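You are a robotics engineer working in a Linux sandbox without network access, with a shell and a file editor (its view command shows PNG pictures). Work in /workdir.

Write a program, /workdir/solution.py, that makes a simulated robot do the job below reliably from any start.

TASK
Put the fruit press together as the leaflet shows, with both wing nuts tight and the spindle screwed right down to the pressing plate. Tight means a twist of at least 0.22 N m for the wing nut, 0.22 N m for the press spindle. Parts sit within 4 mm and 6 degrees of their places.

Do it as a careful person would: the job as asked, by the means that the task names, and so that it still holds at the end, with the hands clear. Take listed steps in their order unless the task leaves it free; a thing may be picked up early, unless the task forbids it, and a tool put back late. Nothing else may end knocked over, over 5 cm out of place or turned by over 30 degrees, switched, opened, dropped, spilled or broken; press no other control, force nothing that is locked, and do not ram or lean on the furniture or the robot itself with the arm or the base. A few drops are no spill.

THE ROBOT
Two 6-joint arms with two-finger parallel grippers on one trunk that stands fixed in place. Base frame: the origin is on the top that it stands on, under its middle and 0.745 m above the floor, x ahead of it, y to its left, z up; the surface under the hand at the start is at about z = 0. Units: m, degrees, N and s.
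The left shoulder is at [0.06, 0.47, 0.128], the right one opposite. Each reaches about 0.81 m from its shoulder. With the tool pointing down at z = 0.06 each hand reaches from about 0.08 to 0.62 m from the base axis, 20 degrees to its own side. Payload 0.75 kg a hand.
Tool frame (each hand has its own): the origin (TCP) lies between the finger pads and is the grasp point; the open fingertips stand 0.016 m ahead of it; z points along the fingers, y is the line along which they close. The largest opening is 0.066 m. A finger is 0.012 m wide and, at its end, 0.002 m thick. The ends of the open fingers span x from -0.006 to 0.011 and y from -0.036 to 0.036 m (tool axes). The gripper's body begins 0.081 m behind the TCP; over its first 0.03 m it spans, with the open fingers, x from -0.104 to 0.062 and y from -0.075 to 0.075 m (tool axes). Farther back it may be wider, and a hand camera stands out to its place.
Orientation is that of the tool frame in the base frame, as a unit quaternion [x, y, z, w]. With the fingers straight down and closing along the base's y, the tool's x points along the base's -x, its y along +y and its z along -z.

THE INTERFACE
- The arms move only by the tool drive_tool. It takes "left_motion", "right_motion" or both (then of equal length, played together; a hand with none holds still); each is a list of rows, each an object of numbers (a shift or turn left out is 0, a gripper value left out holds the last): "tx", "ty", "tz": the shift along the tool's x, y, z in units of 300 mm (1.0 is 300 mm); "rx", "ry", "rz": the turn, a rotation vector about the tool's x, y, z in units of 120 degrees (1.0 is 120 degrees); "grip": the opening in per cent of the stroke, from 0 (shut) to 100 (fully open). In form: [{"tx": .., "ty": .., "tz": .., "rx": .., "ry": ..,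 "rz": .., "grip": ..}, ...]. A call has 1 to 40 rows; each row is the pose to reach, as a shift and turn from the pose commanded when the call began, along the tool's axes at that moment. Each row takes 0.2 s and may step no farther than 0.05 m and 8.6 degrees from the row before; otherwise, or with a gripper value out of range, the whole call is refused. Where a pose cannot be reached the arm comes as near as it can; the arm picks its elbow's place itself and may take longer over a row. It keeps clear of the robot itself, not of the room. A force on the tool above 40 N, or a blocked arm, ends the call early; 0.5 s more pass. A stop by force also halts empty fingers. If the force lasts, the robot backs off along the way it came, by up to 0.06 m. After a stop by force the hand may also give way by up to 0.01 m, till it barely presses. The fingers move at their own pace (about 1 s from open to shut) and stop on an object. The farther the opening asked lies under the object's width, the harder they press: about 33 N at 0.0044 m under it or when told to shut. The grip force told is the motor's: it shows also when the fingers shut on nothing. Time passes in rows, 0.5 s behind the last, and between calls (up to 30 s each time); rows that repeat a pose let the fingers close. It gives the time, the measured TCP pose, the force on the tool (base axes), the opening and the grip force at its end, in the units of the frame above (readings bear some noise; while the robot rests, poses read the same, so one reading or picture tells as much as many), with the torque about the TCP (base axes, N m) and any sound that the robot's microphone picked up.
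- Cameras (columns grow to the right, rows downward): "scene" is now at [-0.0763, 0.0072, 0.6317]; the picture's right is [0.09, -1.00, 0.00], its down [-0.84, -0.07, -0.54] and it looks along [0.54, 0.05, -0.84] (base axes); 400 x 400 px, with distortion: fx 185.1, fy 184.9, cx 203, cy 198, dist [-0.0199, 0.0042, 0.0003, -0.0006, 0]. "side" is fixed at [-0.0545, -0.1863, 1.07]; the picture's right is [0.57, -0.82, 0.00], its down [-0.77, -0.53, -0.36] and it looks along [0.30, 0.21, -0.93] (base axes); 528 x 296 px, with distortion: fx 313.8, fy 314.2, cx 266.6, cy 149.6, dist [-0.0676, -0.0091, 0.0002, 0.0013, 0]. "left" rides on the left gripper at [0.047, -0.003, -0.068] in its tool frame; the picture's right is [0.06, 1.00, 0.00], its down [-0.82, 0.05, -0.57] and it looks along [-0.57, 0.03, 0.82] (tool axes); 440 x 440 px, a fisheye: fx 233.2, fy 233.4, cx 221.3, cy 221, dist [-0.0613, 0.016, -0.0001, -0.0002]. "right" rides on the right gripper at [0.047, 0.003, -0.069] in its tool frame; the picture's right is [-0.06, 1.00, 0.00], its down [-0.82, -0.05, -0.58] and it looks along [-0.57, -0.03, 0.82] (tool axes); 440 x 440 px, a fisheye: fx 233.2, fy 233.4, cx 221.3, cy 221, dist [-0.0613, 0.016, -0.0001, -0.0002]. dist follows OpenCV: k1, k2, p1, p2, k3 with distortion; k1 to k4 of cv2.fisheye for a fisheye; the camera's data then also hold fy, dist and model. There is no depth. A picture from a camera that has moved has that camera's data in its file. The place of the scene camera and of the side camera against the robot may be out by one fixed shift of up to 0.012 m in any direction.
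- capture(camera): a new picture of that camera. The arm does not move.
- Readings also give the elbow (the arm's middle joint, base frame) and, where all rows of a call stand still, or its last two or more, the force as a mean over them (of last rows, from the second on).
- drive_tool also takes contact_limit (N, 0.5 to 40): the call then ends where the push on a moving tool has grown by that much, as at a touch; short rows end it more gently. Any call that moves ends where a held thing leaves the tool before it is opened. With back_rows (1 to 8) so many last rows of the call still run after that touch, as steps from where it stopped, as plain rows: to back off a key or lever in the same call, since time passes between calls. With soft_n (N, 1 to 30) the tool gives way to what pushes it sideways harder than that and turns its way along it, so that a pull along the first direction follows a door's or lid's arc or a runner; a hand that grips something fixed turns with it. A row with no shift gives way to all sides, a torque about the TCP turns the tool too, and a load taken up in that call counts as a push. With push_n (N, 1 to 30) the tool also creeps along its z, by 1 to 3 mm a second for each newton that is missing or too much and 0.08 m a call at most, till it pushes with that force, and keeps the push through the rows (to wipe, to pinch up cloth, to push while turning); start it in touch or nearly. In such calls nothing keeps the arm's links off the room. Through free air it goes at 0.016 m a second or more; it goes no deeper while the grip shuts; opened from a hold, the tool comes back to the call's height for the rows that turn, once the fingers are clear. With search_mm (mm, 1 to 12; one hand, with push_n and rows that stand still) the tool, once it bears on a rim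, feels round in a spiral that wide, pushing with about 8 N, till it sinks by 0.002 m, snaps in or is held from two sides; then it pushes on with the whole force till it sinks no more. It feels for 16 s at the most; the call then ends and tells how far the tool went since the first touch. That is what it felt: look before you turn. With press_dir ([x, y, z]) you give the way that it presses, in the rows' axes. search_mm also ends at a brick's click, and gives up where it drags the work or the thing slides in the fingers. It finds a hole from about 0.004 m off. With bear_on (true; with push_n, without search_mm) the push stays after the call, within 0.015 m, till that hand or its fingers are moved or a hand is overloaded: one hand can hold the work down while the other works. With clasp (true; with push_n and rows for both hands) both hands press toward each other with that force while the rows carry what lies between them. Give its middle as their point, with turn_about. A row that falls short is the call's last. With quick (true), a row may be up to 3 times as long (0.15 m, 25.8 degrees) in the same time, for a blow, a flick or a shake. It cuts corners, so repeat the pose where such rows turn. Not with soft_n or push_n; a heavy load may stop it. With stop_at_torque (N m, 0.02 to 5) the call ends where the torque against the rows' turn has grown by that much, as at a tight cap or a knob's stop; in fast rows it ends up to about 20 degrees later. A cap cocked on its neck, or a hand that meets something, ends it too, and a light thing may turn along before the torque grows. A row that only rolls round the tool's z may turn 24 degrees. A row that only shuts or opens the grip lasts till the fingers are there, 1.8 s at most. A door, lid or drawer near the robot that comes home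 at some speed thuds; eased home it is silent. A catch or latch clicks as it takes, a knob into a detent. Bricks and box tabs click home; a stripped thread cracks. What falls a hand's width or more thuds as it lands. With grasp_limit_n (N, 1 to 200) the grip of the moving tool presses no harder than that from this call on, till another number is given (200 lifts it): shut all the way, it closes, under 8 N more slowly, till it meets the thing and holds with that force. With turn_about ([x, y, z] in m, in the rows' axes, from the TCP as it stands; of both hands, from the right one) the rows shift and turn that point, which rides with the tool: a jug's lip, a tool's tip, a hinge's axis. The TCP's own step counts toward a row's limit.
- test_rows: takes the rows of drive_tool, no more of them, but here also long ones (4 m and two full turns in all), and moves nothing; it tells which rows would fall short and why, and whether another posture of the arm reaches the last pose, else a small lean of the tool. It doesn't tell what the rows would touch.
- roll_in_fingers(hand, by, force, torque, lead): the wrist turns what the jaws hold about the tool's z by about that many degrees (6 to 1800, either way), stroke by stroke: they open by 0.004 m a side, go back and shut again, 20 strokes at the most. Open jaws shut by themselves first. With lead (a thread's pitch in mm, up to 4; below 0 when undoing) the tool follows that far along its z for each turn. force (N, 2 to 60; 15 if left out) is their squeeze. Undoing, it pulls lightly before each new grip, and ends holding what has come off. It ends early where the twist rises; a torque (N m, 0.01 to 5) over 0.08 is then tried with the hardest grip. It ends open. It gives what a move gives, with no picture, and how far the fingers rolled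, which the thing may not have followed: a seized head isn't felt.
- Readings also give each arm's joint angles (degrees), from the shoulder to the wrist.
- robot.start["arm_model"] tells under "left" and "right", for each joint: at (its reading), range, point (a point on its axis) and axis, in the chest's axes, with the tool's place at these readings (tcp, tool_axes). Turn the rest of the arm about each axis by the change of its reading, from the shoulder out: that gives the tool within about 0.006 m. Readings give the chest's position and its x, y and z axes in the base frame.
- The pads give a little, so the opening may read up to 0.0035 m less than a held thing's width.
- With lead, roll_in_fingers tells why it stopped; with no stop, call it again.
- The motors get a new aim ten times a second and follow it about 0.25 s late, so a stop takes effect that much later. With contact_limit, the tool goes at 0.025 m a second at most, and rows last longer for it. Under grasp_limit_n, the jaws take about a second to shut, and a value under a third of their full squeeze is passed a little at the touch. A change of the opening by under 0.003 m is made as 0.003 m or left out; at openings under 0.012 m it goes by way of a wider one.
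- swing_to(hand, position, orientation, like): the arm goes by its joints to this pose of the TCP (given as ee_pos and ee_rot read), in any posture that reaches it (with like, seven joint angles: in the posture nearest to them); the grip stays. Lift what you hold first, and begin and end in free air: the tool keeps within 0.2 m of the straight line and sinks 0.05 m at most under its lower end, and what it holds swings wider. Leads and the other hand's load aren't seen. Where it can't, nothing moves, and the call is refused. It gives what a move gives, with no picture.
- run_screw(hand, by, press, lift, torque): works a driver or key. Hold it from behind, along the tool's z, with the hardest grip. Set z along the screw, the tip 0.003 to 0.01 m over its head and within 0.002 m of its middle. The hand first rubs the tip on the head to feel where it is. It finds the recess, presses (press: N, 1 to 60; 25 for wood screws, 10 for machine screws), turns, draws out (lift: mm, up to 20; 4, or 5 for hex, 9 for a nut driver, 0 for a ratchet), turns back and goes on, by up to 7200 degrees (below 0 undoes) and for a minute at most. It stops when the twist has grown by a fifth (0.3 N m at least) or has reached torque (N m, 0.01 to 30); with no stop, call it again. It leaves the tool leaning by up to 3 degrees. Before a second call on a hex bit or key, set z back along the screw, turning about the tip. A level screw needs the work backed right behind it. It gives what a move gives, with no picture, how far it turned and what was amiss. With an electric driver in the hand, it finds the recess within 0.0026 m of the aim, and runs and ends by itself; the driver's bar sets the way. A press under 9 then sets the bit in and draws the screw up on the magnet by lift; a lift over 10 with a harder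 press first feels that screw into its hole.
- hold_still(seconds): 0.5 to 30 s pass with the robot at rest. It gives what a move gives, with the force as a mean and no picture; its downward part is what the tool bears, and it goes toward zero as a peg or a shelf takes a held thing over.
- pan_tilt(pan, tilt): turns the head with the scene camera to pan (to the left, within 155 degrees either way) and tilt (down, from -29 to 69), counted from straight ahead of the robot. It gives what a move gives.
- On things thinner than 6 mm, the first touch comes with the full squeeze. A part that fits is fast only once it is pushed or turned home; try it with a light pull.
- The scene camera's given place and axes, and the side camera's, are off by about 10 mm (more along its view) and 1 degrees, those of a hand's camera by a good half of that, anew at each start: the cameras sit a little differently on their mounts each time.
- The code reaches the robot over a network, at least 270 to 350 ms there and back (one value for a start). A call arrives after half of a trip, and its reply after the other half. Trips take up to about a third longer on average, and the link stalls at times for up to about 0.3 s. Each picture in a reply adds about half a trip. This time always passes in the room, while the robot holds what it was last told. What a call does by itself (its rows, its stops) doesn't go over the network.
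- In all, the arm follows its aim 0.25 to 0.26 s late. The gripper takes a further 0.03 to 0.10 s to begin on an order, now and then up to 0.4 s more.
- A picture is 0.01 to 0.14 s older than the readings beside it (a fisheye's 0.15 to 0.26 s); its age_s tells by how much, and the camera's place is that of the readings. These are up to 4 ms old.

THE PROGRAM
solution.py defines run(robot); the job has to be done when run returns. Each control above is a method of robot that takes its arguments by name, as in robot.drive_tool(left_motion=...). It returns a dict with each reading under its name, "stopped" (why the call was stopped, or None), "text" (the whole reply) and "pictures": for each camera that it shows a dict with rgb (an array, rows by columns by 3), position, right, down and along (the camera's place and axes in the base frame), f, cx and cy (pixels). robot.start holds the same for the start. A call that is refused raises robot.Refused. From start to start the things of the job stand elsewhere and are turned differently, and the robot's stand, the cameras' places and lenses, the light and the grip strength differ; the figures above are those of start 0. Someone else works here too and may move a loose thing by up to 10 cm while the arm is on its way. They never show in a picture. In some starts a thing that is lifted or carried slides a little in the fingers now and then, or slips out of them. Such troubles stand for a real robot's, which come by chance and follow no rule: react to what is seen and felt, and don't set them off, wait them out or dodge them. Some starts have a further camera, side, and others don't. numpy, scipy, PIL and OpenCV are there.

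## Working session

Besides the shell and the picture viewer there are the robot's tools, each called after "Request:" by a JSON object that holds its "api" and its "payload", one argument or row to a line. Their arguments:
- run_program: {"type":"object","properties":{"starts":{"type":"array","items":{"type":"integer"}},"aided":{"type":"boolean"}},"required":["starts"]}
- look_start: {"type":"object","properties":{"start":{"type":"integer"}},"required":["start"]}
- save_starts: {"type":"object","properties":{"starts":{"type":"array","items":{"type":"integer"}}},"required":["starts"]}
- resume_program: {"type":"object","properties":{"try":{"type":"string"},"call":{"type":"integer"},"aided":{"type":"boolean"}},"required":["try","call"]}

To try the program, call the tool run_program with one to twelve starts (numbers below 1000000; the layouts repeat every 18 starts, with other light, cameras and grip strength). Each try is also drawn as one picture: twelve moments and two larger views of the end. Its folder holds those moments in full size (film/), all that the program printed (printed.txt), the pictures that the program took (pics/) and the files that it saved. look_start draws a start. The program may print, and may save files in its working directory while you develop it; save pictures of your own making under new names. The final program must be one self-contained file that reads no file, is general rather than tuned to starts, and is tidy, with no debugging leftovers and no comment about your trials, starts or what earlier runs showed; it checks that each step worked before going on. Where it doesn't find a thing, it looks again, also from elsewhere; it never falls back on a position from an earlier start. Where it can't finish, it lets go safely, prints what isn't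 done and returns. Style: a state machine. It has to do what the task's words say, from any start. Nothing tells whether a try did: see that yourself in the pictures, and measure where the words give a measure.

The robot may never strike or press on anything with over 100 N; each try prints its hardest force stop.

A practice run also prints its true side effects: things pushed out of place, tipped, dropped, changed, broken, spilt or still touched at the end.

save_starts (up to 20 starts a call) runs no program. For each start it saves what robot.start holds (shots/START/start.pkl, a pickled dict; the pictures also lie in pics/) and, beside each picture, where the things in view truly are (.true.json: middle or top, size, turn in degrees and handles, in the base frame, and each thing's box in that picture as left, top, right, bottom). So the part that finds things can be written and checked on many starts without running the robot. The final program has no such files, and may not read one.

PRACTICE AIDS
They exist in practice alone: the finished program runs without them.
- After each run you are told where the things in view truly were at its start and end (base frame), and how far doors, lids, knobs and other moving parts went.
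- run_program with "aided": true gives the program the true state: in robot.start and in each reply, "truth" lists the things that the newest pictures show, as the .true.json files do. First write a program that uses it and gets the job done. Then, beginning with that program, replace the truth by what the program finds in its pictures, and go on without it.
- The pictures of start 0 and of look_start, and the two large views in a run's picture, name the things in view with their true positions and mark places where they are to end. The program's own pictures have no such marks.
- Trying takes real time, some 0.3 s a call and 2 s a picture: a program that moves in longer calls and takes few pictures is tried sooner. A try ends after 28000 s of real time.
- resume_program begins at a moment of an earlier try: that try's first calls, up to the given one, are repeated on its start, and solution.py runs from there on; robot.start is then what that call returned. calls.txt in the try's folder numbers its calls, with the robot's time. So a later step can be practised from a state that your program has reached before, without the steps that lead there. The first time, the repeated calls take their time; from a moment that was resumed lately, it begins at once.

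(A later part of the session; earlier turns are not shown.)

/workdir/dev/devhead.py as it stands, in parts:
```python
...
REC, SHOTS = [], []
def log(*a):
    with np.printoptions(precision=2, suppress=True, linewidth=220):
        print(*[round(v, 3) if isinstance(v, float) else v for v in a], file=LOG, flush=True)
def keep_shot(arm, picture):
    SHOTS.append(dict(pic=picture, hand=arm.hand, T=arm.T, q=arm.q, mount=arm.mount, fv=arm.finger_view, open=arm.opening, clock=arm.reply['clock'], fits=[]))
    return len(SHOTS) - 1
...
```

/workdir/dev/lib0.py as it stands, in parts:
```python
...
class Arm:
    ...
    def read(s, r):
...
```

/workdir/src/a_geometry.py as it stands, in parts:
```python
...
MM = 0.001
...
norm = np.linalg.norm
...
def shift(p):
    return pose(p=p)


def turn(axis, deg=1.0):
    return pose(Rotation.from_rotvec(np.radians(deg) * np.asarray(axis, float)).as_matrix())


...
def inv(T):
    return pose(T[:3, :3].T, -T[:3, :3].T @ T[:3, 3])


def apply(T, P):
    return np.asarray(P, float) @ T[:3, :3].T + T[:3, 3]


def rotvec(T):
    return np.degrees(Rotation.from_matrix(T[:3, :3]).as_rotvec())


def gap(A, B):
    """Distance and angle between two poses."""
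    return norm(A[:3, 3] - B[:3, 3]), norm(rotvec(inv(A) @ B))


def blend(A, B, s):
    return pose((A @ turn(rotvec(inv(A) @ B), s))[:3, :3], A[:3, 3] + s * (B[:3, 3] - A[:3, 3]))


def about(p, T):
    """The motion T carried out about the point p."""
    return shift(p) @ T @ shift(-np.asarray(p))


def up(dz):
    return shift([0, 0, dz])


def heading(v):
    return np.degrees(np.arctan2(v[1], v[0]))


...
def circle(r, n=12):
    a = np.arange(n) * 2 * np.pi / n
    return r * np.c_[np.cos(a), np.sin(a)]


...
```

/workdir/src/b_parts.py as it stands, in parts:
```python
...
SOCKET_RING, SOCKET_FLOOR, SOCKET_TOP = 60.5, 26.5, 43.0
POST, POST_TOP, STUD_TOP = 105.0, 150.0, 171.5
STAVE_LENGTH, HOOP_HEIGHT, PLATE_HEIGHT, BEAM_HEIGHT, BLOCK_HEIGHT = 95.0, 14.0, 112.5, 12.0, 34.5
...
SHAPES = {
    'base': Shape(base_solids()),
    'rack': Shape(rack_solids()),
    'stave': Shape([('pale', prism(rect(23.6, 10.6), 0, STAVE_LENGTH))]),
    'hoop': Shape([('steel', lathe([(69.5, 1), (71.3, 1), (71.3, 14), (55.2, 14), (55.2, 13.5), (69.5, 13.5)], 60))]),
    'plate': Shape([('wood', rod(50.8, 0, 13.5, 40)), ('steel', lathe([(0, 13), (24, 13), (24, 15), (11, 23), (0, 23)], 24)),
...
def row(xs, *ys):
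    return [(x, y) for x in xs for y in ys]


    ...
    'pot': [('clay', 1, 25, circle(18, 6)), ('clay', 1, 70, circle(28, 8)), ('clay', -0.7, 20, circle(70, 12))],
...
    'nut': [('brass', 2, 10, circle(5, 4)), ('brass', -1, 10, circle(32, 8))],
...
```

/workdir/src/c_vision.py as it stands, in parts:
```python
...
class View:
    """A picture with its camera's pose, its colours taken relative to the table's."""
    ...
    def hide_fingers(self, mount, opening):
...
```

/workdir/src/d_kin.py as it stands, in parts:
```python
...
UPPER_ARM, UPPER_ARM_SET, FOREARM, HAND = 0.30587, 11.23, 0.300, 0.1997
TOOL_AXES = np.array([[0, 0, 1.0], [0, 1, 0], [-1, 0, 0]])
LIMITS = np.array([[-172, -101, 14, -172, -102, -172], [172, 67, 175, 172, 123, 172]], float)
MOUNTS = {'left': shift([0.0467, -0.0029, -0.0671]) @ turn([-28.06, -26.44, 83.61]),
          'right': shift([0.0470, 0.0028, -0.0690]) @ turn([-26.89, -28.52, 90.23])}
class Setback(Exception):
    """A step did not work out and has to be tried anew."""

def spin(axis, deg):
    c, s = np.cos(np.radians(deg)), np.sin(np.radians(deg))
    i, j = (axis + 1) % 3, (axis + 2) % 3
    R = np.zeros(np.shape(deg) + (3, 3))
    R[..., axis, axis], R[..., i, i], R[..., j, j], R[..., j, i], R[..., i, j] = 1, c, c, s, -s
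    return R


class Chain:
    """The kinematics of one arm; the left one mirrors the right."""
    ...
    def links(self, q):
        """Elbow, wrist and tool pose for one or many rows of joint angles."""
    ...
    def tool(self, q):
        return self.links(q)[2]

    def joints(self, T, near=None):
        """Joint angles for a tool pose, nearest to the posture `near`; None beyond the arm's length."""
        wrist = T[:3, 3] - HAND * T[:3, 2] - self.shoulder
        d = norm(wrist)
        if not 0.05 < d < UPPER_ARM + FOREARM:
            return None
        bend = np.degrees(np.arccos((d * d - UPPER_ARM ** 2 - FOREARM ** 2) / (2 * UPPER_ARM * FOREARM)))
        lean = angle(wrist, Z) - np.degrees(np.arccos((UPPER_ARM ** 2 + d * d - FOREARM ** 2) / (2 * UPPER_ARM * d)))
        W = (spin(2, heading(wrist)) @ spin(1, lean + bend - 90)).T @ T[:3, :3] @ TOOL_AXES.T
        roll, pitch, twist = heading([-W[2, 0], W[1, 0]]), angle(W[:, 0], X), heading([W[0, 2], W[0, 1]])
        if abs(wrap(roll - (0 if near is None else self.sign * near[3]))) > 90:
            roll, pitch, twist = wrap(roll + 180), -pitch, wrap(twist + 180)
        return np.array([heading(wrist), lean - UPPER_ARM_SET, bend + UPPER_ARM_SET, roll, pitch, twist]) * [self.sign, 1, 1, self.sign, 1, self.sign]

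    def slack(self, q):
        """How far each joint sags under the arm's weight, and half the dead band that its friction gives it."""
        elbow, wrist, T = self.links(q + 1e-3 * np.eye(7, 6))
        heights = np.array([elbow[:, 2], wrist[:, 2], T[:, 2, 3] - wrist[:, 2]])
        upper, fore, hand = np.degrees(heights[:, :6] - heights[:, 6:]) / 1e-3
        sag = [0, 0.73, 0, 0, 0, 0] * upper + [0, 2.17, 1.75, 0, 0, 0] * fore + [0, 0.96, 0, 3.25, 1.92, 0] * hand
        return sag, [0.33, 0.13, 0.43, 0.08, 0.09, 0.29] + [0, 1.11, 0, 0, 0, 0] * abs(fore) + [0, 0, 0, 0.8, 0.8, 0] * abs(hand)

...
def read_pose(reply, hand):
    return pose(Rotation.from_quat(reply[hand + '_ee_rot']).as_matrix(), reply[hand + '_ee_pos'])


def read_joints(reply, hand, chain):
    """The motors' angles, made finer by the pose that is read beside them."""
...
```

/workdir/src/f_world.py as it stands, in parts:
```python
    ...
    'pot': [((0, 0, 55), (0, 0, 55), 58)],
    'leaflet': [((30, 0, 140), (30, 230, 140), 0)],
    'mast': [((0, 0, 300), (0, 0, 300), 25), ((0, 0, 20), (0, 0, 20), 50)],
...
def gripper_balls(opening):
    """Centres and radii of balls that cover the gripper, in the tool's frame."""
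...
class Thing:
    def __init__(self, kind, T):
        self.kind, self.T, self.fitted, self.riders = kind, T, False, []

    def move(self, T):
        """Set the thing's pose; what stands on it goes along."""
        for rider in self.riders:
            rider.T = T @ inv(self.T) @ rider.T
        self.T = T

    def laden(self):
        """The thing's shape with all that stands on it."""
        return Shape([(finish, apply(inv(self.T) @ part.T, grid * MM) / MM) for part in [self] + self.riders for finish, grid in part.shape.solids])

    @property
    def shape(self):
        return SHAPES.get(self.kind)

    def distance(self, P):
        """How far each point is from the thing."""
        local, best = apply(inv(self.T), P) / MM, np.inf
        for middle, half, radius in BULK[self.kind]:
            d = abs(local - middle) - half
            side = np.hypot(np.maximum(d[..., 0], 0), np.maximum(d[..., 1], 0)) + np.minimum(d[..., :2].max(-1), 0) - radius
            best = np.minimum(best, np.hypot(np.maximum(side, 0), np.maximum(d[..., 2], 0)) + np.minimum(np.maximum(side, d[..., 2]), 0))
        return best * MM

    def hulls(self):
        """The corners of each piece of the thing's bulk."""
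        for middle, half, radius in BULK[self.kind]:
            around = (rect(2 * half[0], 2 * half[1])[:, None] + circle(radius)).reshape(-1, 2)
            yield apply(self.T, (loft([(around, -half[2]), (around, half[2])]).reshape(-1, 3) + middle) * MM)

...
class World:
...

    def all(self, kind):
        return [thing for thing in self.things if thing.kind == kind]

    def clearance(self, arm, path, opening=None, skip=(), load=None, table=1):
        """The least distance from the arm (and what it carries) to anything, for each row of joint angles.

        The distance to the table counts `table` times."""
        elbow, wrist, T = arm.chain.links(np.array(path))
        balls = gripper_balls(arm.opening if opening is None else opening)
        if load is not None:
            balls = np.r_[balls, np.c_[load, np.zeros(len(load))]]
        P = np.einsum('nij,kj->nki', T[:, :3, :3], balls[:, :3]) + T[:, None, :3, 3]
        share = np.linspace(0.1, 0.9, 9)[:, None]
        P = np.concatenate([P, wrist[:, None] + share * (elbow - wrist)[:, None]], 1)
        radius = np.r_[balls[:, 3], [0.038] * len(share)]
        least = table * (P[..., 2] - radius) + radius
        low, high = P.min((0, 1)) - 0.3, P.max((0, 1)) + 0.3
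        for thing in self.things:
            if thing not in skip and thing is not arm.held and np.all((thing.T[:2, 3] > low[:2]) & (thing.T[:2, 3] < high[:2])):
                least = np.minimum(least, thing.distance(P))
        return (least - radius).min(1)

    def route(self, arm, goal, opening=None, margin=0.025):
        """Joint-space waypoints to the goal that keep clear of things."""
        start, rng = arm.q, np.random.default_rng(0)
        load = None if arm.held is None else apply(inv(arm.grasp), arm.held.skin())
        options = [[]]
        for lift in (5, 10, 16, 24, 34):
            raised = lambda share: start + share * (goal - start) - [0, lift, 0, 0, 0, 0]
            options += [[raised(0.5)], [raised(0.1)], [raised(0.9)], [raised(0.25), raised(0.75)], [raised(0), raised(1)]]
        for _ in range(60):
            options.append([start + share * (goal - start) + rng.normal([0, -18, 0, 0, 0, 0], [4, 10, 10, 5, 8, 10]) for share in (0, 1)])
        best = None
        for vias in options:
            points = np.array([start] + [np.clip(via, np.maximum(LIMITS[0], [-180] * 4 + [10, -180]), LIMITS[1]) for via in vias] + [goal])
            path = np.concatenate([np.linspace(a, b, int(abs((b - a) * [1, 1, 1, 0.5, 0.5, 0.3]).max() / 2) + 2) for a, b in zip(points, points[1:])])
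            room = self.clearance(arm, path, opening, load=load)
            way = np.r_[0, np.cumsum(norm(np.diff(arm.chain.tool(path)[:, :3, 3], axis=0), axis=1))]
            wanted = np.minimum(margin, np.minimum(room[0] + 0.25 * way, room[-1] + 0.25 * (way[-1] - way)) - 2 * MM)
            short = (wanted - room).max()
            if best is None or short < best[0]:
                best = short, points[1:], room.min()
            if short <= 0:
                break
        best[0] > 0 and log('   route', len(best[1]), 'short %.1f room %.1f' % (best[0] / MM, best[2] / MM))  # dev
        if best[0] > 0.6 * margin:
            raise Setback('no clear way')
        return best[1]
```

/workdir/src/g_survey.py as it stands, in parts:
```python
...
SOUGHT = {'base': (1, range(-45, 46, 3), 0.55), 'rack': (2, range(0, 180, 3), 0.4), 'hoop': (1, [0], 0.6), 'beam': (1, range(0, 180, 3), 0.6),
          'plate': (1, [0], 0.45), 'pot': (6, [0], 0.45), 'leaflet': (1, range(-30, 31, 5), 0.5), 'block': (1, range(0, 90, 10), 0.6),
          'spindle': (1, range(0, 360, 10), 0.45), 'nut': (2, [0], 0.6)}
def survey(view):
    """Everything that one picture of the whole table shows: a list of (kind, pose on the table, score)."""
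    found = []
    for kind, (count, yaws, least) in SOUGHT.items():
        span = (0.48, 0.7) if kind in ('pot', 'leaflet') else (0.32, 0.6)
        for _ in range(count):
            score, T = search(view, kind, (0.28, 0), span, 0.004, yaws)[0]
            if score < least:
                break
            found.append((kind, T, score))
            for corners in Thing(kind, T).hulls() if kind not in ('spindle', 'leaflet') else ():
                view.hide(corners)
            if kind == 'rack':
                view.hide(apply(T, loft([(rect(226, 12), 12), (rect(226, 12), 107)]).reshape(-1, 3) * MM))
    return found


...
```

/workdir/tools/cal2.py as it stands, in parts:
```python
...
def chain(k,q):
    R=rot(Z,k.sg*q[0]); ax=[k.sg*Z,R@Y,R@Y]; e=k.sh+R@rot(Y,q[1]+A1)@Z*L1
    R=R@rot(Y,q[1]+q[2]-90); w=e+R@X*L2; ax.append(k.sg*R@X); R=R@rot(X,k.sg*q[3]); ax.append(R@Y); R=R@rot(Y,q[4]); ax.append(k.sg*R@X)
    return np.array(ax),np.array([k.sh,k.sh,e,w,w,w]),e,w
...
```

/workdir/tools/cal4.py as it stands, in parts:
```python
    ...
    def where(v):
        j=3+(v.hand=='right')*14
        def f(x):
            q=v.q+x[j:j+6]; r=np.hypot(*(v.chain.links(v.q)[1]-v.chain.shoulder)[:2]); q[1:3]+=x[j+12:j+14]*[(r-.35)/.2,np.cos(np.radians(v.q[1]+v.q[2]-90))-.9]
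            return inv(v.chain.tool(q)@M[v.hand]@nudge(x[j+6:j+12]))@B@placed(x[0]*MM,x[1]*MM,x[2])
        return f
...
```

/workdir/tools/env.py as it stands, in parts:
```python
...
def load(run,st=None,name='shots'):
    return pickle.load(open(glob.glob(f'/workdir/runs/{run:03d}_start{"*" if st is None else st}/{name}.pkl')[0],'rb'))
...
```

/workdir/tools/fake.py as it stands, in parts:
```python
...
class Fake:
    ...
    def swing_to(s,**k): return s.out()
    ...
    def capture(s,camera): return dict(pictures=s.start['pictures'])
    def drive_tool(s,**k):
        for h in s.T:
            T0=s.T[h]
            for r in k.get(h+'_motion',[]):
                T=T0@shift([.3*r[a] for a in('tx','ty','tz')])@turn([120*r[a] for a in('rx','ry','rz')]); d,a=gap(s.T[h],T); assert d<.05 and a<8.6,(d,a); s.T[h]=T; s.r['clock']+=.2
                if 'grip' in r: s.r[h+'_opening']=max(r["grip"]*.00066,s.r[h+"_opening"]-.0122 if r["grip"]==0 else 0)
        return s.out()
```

```bash
cd /workdir; mkdir -p old; cp -r src old/src3; python3 - <<'E'
p='src/d_kin.py'; s=open(p).read()
a=s.index("    def joints(self"); b=s.index("    def slack(")
s=s[:a]+'''    def joints(self, T):
        """Joint angles for one or many tool poses; not numbers beyond the arm's length."""
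        atan = lambda y, x: np.degrees(np.arctan2(y, x))
        acos = lambda c: np.degrees(np.arccos(np.where(abs(c) <= 1 + 1e-9, np.clip(c, -1, 1), np.nan)))
        x, y, z = np.moveaxis(T[..., :3, 3] - HAND * T[..., :3, 2] - self.shoulder, -1, 0)
        d = np.sqrt(x * x + y * y + z * z)
        bend = acos((d * d - UPPER_ARM ** 2 - FOREARM ** 2) / (2 * UPPER_ARM * FOREARM))
        lean = acos(z / d) - acos((UPPER_ARM ** 2 + d * d - FOREARM ** 2) / (2 * UPPER_ARM * d))
        W = spin(1, 90 - lean - bend) @ spin(2, -atan(y, x)) @ T[..., :3, :3] @ TOOL_AXES.T
        flip = np.where(W[..., 2, 0] > 0, -1, 1)
        roll, twist = atan(flip * W[..., 1, 0], -flip * W[..., 2, 0]), atan(flip * W[..., 0, 1], flip * W[..., 0, 2])
        q = np.stack([atan(y, x), lean - UPPER_ARM_SET, bend + UPPER_ARM_SET, roll, flip * acos(W[..., 0, 0]), twist], -1)
        return q * [self.sign, 1, 1, self.sign, 1, self.sign]

'''+s[b:]
s=s.replace("LIMITS = np.array([[-172, -101, 14, -172, -102, -172], [172, 67, 175, 172, 123, 172]], float)","LIMITS = np.array([[-150, -95, 14, -88, 12, -174], [150, 67, 170, 88, 123, 174]], float)")
s=s.replace('''def spin(axis''','''def easy(q):
    """Whether each row of joint angles is a posture that the arm takes with ease."""
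    return np.all((q > LIMITS[0]) & (q < LIMITS[1]), -1)


def spin(axis''')
open(p,'w').write(s)

p='src/b_parts.py'; s=open(p).read()
s=s.replace("""    'leaflet': [('steel', 2, 0, row((15, 40), *range(-185, 186, 37))), ('steel', -2, 0, row((-15,), *range(-200, 201, 40))),
                ('steel', -1, 0, row((15,), -235, 235))],""","""    'leaflet': [('steel', 2, 10, row((6,), *range(-200, 201, 40))), ('steel', -2, 0, row((-12,), *range(-200, 201, 40)))] +
               [('steel', weight, z, row((0.58 * z,), -y, y)) for z in (30, 90, 150) for weight, y in ((0.4, 206), (-0.4, 238))],""")
s=s.replace("POST, POST_TOP, STUD_TOP = 105.0, 150.0, 171.5","POST, POST_TOP, STUD_TOP = 105.0, 150.0, 173.0")
open(p,'w').write(s)
E
cat > src/e_arm.py <<'E'


OPEN = 0.066


class Arm:
    """One arm in true joint angles: the motors' readings plus calibrated offsets."""

    def __init__(self, robot, hand):
        self.robot, self.hand, self.chain = robot, hand, Chain(hand)
        self.offset, self.bias = np.zeros(6), np.zeros(6)
        self.mount = self.finger_view = MOUNTS[hand]
        self.held = self.grasp = self.width = None
        start = robot.start
        self.note(robot.swing_to(hand=hand, position=list(start[hand + '_ee_pos']), orientation=list(start[hand + '_ee_rot']),
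                                 like=list(start[hand + '_joint angles'])))
        self.command = read_pose(start, hand)
        self.ordered = self.chain.joints(self.command)

    def note(self, reply):
        self.reply, self.read = reply, read_joints(reply, self.hand, self.chain)
        self.opening = reply[self.hand + '_opening']

    @property
    def q(self):
        return self.read + self.offset

    @property
    def T(self):
        return self.chain.tool(self.q)

    @property
    def twist(self):
        """The torque with which the tool turns something clockwise, seen from above."""
        return self.reply[self.hand + '_ft_torque'][2]

    def send(self, angles, grip=None, **options):
        """Order rows of motor angles. Returns why the robot stopped, or None."""
        for first in range(0, len(angles), 40):
            poses, rows, turned = self.chain.tool(angles[first:first + 40]), [], np.zeros(3)
            for T in poses:
                step = inv(self.command) @ T
                short = rotvec(step)
                turned = min(short, short * (1 - 360 / (norm(short) + 1e-9)), key=lambda v: norm(v - turned))
                rows.append(dict(zip(('tx', 'ty', 'tz', 'rx', 'ry', 'rz'), map(float, np.r_[step[:3, 3] / 0.3, turned / 120]))))
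                if grip is not None:
                    rows[-1]['grip'] = float(np.clip(100 * grip / OPEN, 0, 100))
            self.note(self.robot.drive_tool(**{self.hand + '_motion': rows}, **options))
            if self.reply['stopped']:
                log('STOP', self.reply['stopped'], self.T[:3, 3] / MM, self.opening)  # dev
                self.command, self.ordered = read_pose(self.reply, self.hand), self.read
                return self.reply['stopped']
            self.command = poses[-1]
        self.ordered = angles[-1]
        return None

    def spaced(self, angles):
        """The rows with more put between wherever one would step too far."""
        rows, last = [], self.ordered
        for q in angles:
            distance, turned = gap(self.chain.tool(last), self.chain.tool(q))
            count = int(max(distance / 0.044, turned / 8.0)) + 1
            rows += [last + (q - last) * (k + 1) / count for k in range(count)]
            last = q
        return np.array(rows)

    def follow(self, path, grip=None, free=True, **options):
        """Go through rows of true joint angles, leading each joint by its sag and its dead band.

        A free move that ends where it should also teaches what is left of each joint's error."""
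        if not np.isfinite(path).all():
            raise Setback('out of reach')
        before, last, way, rows = self.read, self.q, np.zeros(6), []
        for q in path:
            moved = abs(q - last) > 0.012
            way, last = np.where(moved, np.sign(q - last), way), np.where(moved, q, last)
            sag, play = self.chain.slack(q)
            rows.append(q - self.offset + self.bias + sag + way * play)
            rows[-1][2] = max(rows[-1][2], UPPER_ARM_SET + 1.5)
        stopped = self.send(self.spaced(rows), grip, **options)
        if stopped and 'stop_at_torque' not in options:
            raise Setback('the %s arm was stopped' % self.hand)
        if free and not stopped and gap(self.T, self.chain.tool(path[-1]))[0] < 0.009:
            lead = self.ordered - self.read - sag
            slid = (way != 0) & (abs(self.read - before) > 0.04)
            shown = np.where(slid, lead - way * play, np.clip(self.bias, lead - play, lead + play))
            self.bias = np.clip(self.bias + np.where(slid, 0.5, 0.7) * (shown - self.bias), -0.7, 0.7)
            REC.append((self.hand, before, np.array(rows), self.read, way, self.reply[self.hand + '_wrist_force'], self.reply[self.hand + '_ft_torque'], self.held and self.held.kind))  # dev
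        return stopped

    def through(self, goals, step=0.035, **options):
        """Move in joint space through the goals, easing out at the last."""
        points = np.array([self.q] + list(goals))
        dense = np.concatenate([np.linspace(a, b, 12, endpoint=False) for a, b in zip(points, points[1:])] + [points[-1:]])
        poses = self.chain.tool(dense)
        effort = [max(d / step, a / 7.2) for d, a in map(gap, poses, poses[1:])]
        clock = np.r_[0, np.cumsum(np.maximum(effort, abs(np.diff(dense, axis=0)).max(1) / 12) + 1e-9)]
        marks = np.r_[np.arange(clock[-1] - 0.6, 0, -1)[::-1], max(clock[-1] - 0.15, 0.85 * clock[-1]), clock[-1]]
        self.follow(np.array([np.interp(marks, clock, joint) for joint in dense.T]).T, **options)

    def straight(self, *goals, spacing=0.01):
        """Joint angles along straight lines from the tool's pose through the goals."""
        poses = [self.T]
        for start, goal in zip([self.T, *goals], goals):
            distance, turned = gap(start, goal)
            count = int(max(distance / spacing, turned / 4)) + 1
            poses += [blend(start, goal, (k + 1) / count) for k in range(count)]
        path = self.chain.joints(np.array(poses))
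        if not np.all(abs(np.diff(path, axis=0)) < 90):
            raise Setback('out of reach')
        return path[1:]

    def line(self, *goals, step=0.015, **options):
        self.through(self.straight(*goals), step, **options)

    def miss(self, T, point=(0, 0, 0)):
        return apply(T, point) - apply(self.T, point)

    def settle(self, T, point=(0, 0, 0), within=0.8 * MM, tries=3):
        """Work the tool to a nearby pose until a point of it is there."""
        for _ in range(tries):
            log('   settle', self.miss(T, point) / MM)  # dev
            if norm(self.miss(T, point)) > 0.009:
                raise Setback('something is in the way')
            if norm(self.miss(T, point) * [1, 1, 0.4]) < within and gap(self.T, T)[1] < 0.7:
                break
            self.line(T, step=0.01)

    def press(self, T, shake=0.0):
        """Aim at a pose that something may be in the way of, circling round it by `shake` at the end."""
        ring = np.r_[circle(shake / 2, 6), circle(shake, 8), [[0, 0]]] if shake else []
        self.follow(self.straight(T, *(shift([x, y, 0]) @ T for x, y in ring), spacing=0.004), free=False)

    def swivel(self, T, axis, degrees, sink=0.0, step=7.2, **options):
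        """From the pose T, turn clockwise round the plumb line through a point, sinking by `sink` on the way."""
        shares = np.linspace(0, 1, int(abs(degrees) / step) + 2)[1:]
        return self.follow(self.chain.joints(np.array([up(-sink * s) @ about(axis, turn(Z, -degrees * s)) @ T for s in shares])), **options)

    def relax(self):
        self.follow([self.q], free=False)

    def grip(self, opening):
        self.send(np.array([self.ordered]), opening)

    def look(self):
        picture = self.robot.capture(camera=self.hand)['pictures'][self.hand]
        view = View(picture, self.T @ self.mount)
        view.hide_fingers(self.finger_view, self.opening)
        view.dev = keep_shot(self, picture)  # dev
        return view
E
python3 - <<'E'
p='/workdir/src/f_world.py'; s=open(p).read()
s=s.replace("'leaflet': [((30, 0, 140), (30, 230, 140), 0)],","'leaflet': [((20, 0, 150), (25, 235, 155), 0)],")
s=s.replace("""        self.kind, self.T, self.fitted, self.riders = kind, T, False, []
""","""        self.kind, self.T, self.shape = kind, T, SHAPES.get(kind)
        self.fitted, self.holder, self.riders = False, None, []
        self.corners = np.concatenate(list(self.hulls(np.eye(4))))

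    def attach(self, holder):
        """Note what the thing now stands in or on; None for the table or a hand."""
        if self.holder:
            self.holder.riders.remove(self)
        self.holder = holder
        if holder:
            holder.riders.append(self)
""")
s=s.replace("            rider.T = T @ inv(self.T) @ rider.T\n","            rider.move(T @ inv(self.T) @ rider.T)\n")
s=s.replace('''    @property
    def shape(self):
        return SHAPES.get(self.kind)

''','')
s=s.replace('''    def hulls(self):
        """The corners of each piece of the thing's bulk."""''','''    def hulls(self, T):
        """The corners of each piece of the thing's bulk, with the thing at T."""''')
s=s.replace("yield apply(self.T, (loft","yield apply(T, (loft")
a=s.index("    def all(self, kind)"); b=s.index("    def route(")
s=s[:a]+'''    def all(self, kind):
        return [thing for thing in self.things if thing.kind == kind]

    def distance(self, P, skip=(), cap=0.09):
        """How far each point is from the nearest thing, up to `cap`."""
        flat = P.reshape(-1, 3)
        least = np.full(len(flat), cap)
        for thing in self.things:
            if thing not in skip:
                corners = apply(thing.T, thing.corners)
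                near = np.nonzero(flat[:, 2] < corners[:, 2].max() + cap)[0]
                for axis in (1, 0):
                    values = flat[near, axis]
                    near = near[(values > corners[:, axis].min() - cap) & (values < corners[:, axis].max() + cap)]
                if len(near):
                    least[near] = np.minimum(least[near], thing.distance(flat[near]))
        return least.reshape(P.shape[:-1])

    def clearance(self, arm, path, opening=None, skip=(), load=None, table=1, cap=0.045):
        """The least distance, up to `cap`, from the arm and its load to anything, for each row of joint angles.

        The distance to the table counts `table` times."""
        elbow, wrist, T = arm.chain.links(path)
        balls = gripper_balls(arm.opening if opening is None else opening)
        if load is not None:
            balls = np.r_[balls, np.c_[load, np.zeros(len(load))]]
        P = balls[:, :3] @ T[:, :3, :3].transpose(0, 2, 1) + T[:, None, :3, 3]
        share = np.linspace(0.1, 0.9, 9)[:, None]
        P = np.concatenate([P, wrist[:, None] + share * (elbow - wrist)[:, None]], 1)
        radius = np.r_[balls[:, 3], [0.038] * len(share)]
        room = np.minimum(self.distance(P, [arm.held, *skip], cap + radius.max()) - radius, table * (P[..., 2] - radius))
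        return np.minimum(room.min(1), cap)

'''+s[b:]
s=s.replace("np.clip(via, np.maximum(LIMITS[0], [-180] * 4 + [10, -180]), LIMITS[1])","np.clip(via, LIMITS[0] + [0, 0, 8, 0, 0, 0], LIMITS[1])")
open(p,'w').write(s)
p='/workdir/src/g_survey.py'; s=open(p).read()
s=s.replace("            found.append((kind, T, score))\n            for corners in Thing(kind, T).hulls() if","            found.append((kind, T @ turn(Y, 30 * (kind == 'leaflet')), score))\n            for corners in Thing(kind, T).hulls(T) if")
s=s.replace("range(-30, 31, 5), 0.5)","range(-30, 31, 3), 0.45)")
open(p,'w').write(s)
E
cd tools; python3 - <<'E'
from env import *
C=Chain('left'); q=np.array([[30,10,80,-40,70,150.],[50,-10,100,40,-30,-100]]); print(C.joints(C.tool(q)),C.joints(shift([1,0,0])))
for st in (6,8,1,3,15):
    f=sorted(glob.glob(f'/workdir/runs/010_start{st}/pics/*scene.png')); 
    import json
    from PIL import Image
    d=json.load(open(f[-1][:-3]+'json')); d['rgb']=np.array(Image.open(f[-1]).convert('RGB'))
    if st==6: print(f, list(d))
    print(st,[(k,T[:2,3]*1000,round(heading(T[:3,1])-90),round(s,2)) for k,T,s in survey(View(d)) if k in('leaflet','base')])
E
```

```text
[[  30.   10.   80.  -40.   70.  150.]
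 [  50.  -10.  100.   40.  -30. -100.]] [26.57   nan   nan   nan   nan   nan]
['/workdir/runs/010_start6/pics/000_scene.png', '/workdir/runs/010_start6/pics/012_scene.png'] ['position', 'right', 'down', 'along', 'f', 'cx', 'cy', 'fy', 'dist', 'model', 'age_s', 'rgb']
6 [('base', array([340., -52.]), -3, 0.88), ('leaflet', array([608., -92.]), -5, 0.87)]
8 [('base', array([324., -52.]), 3, 0.88), ('leaflet', array([592., -56.]), 0, 0.87)]
1 [('base', array([308.,  24.]), -3, 0.85), ('leaflet', array([540.,  12.]), 5, 0.94)]
3 [('base', array([324.,  52.]), 0, 0.77), ('leaflet', array([588.,   8.]), -5, 0.86)]
15 [('base', array([296.,   0.]), 0, 0.79), ('leaflet', array([524.,  -8.]), -5, 0.85)]  File "<stdin>", line 4
    ""","""        self.kind, self.T, self.shape = kind, T, SHAPES.get(kind)
        ^^^^^^^^^^^^^^^^^^^^^^^^^^^^^^^^^^^^^^^^^^^^^^^^^^^^^^^^^^^^^^^^^^^^
SyntaxError: invalid syntax. Perhaps you forgot a comma?
```

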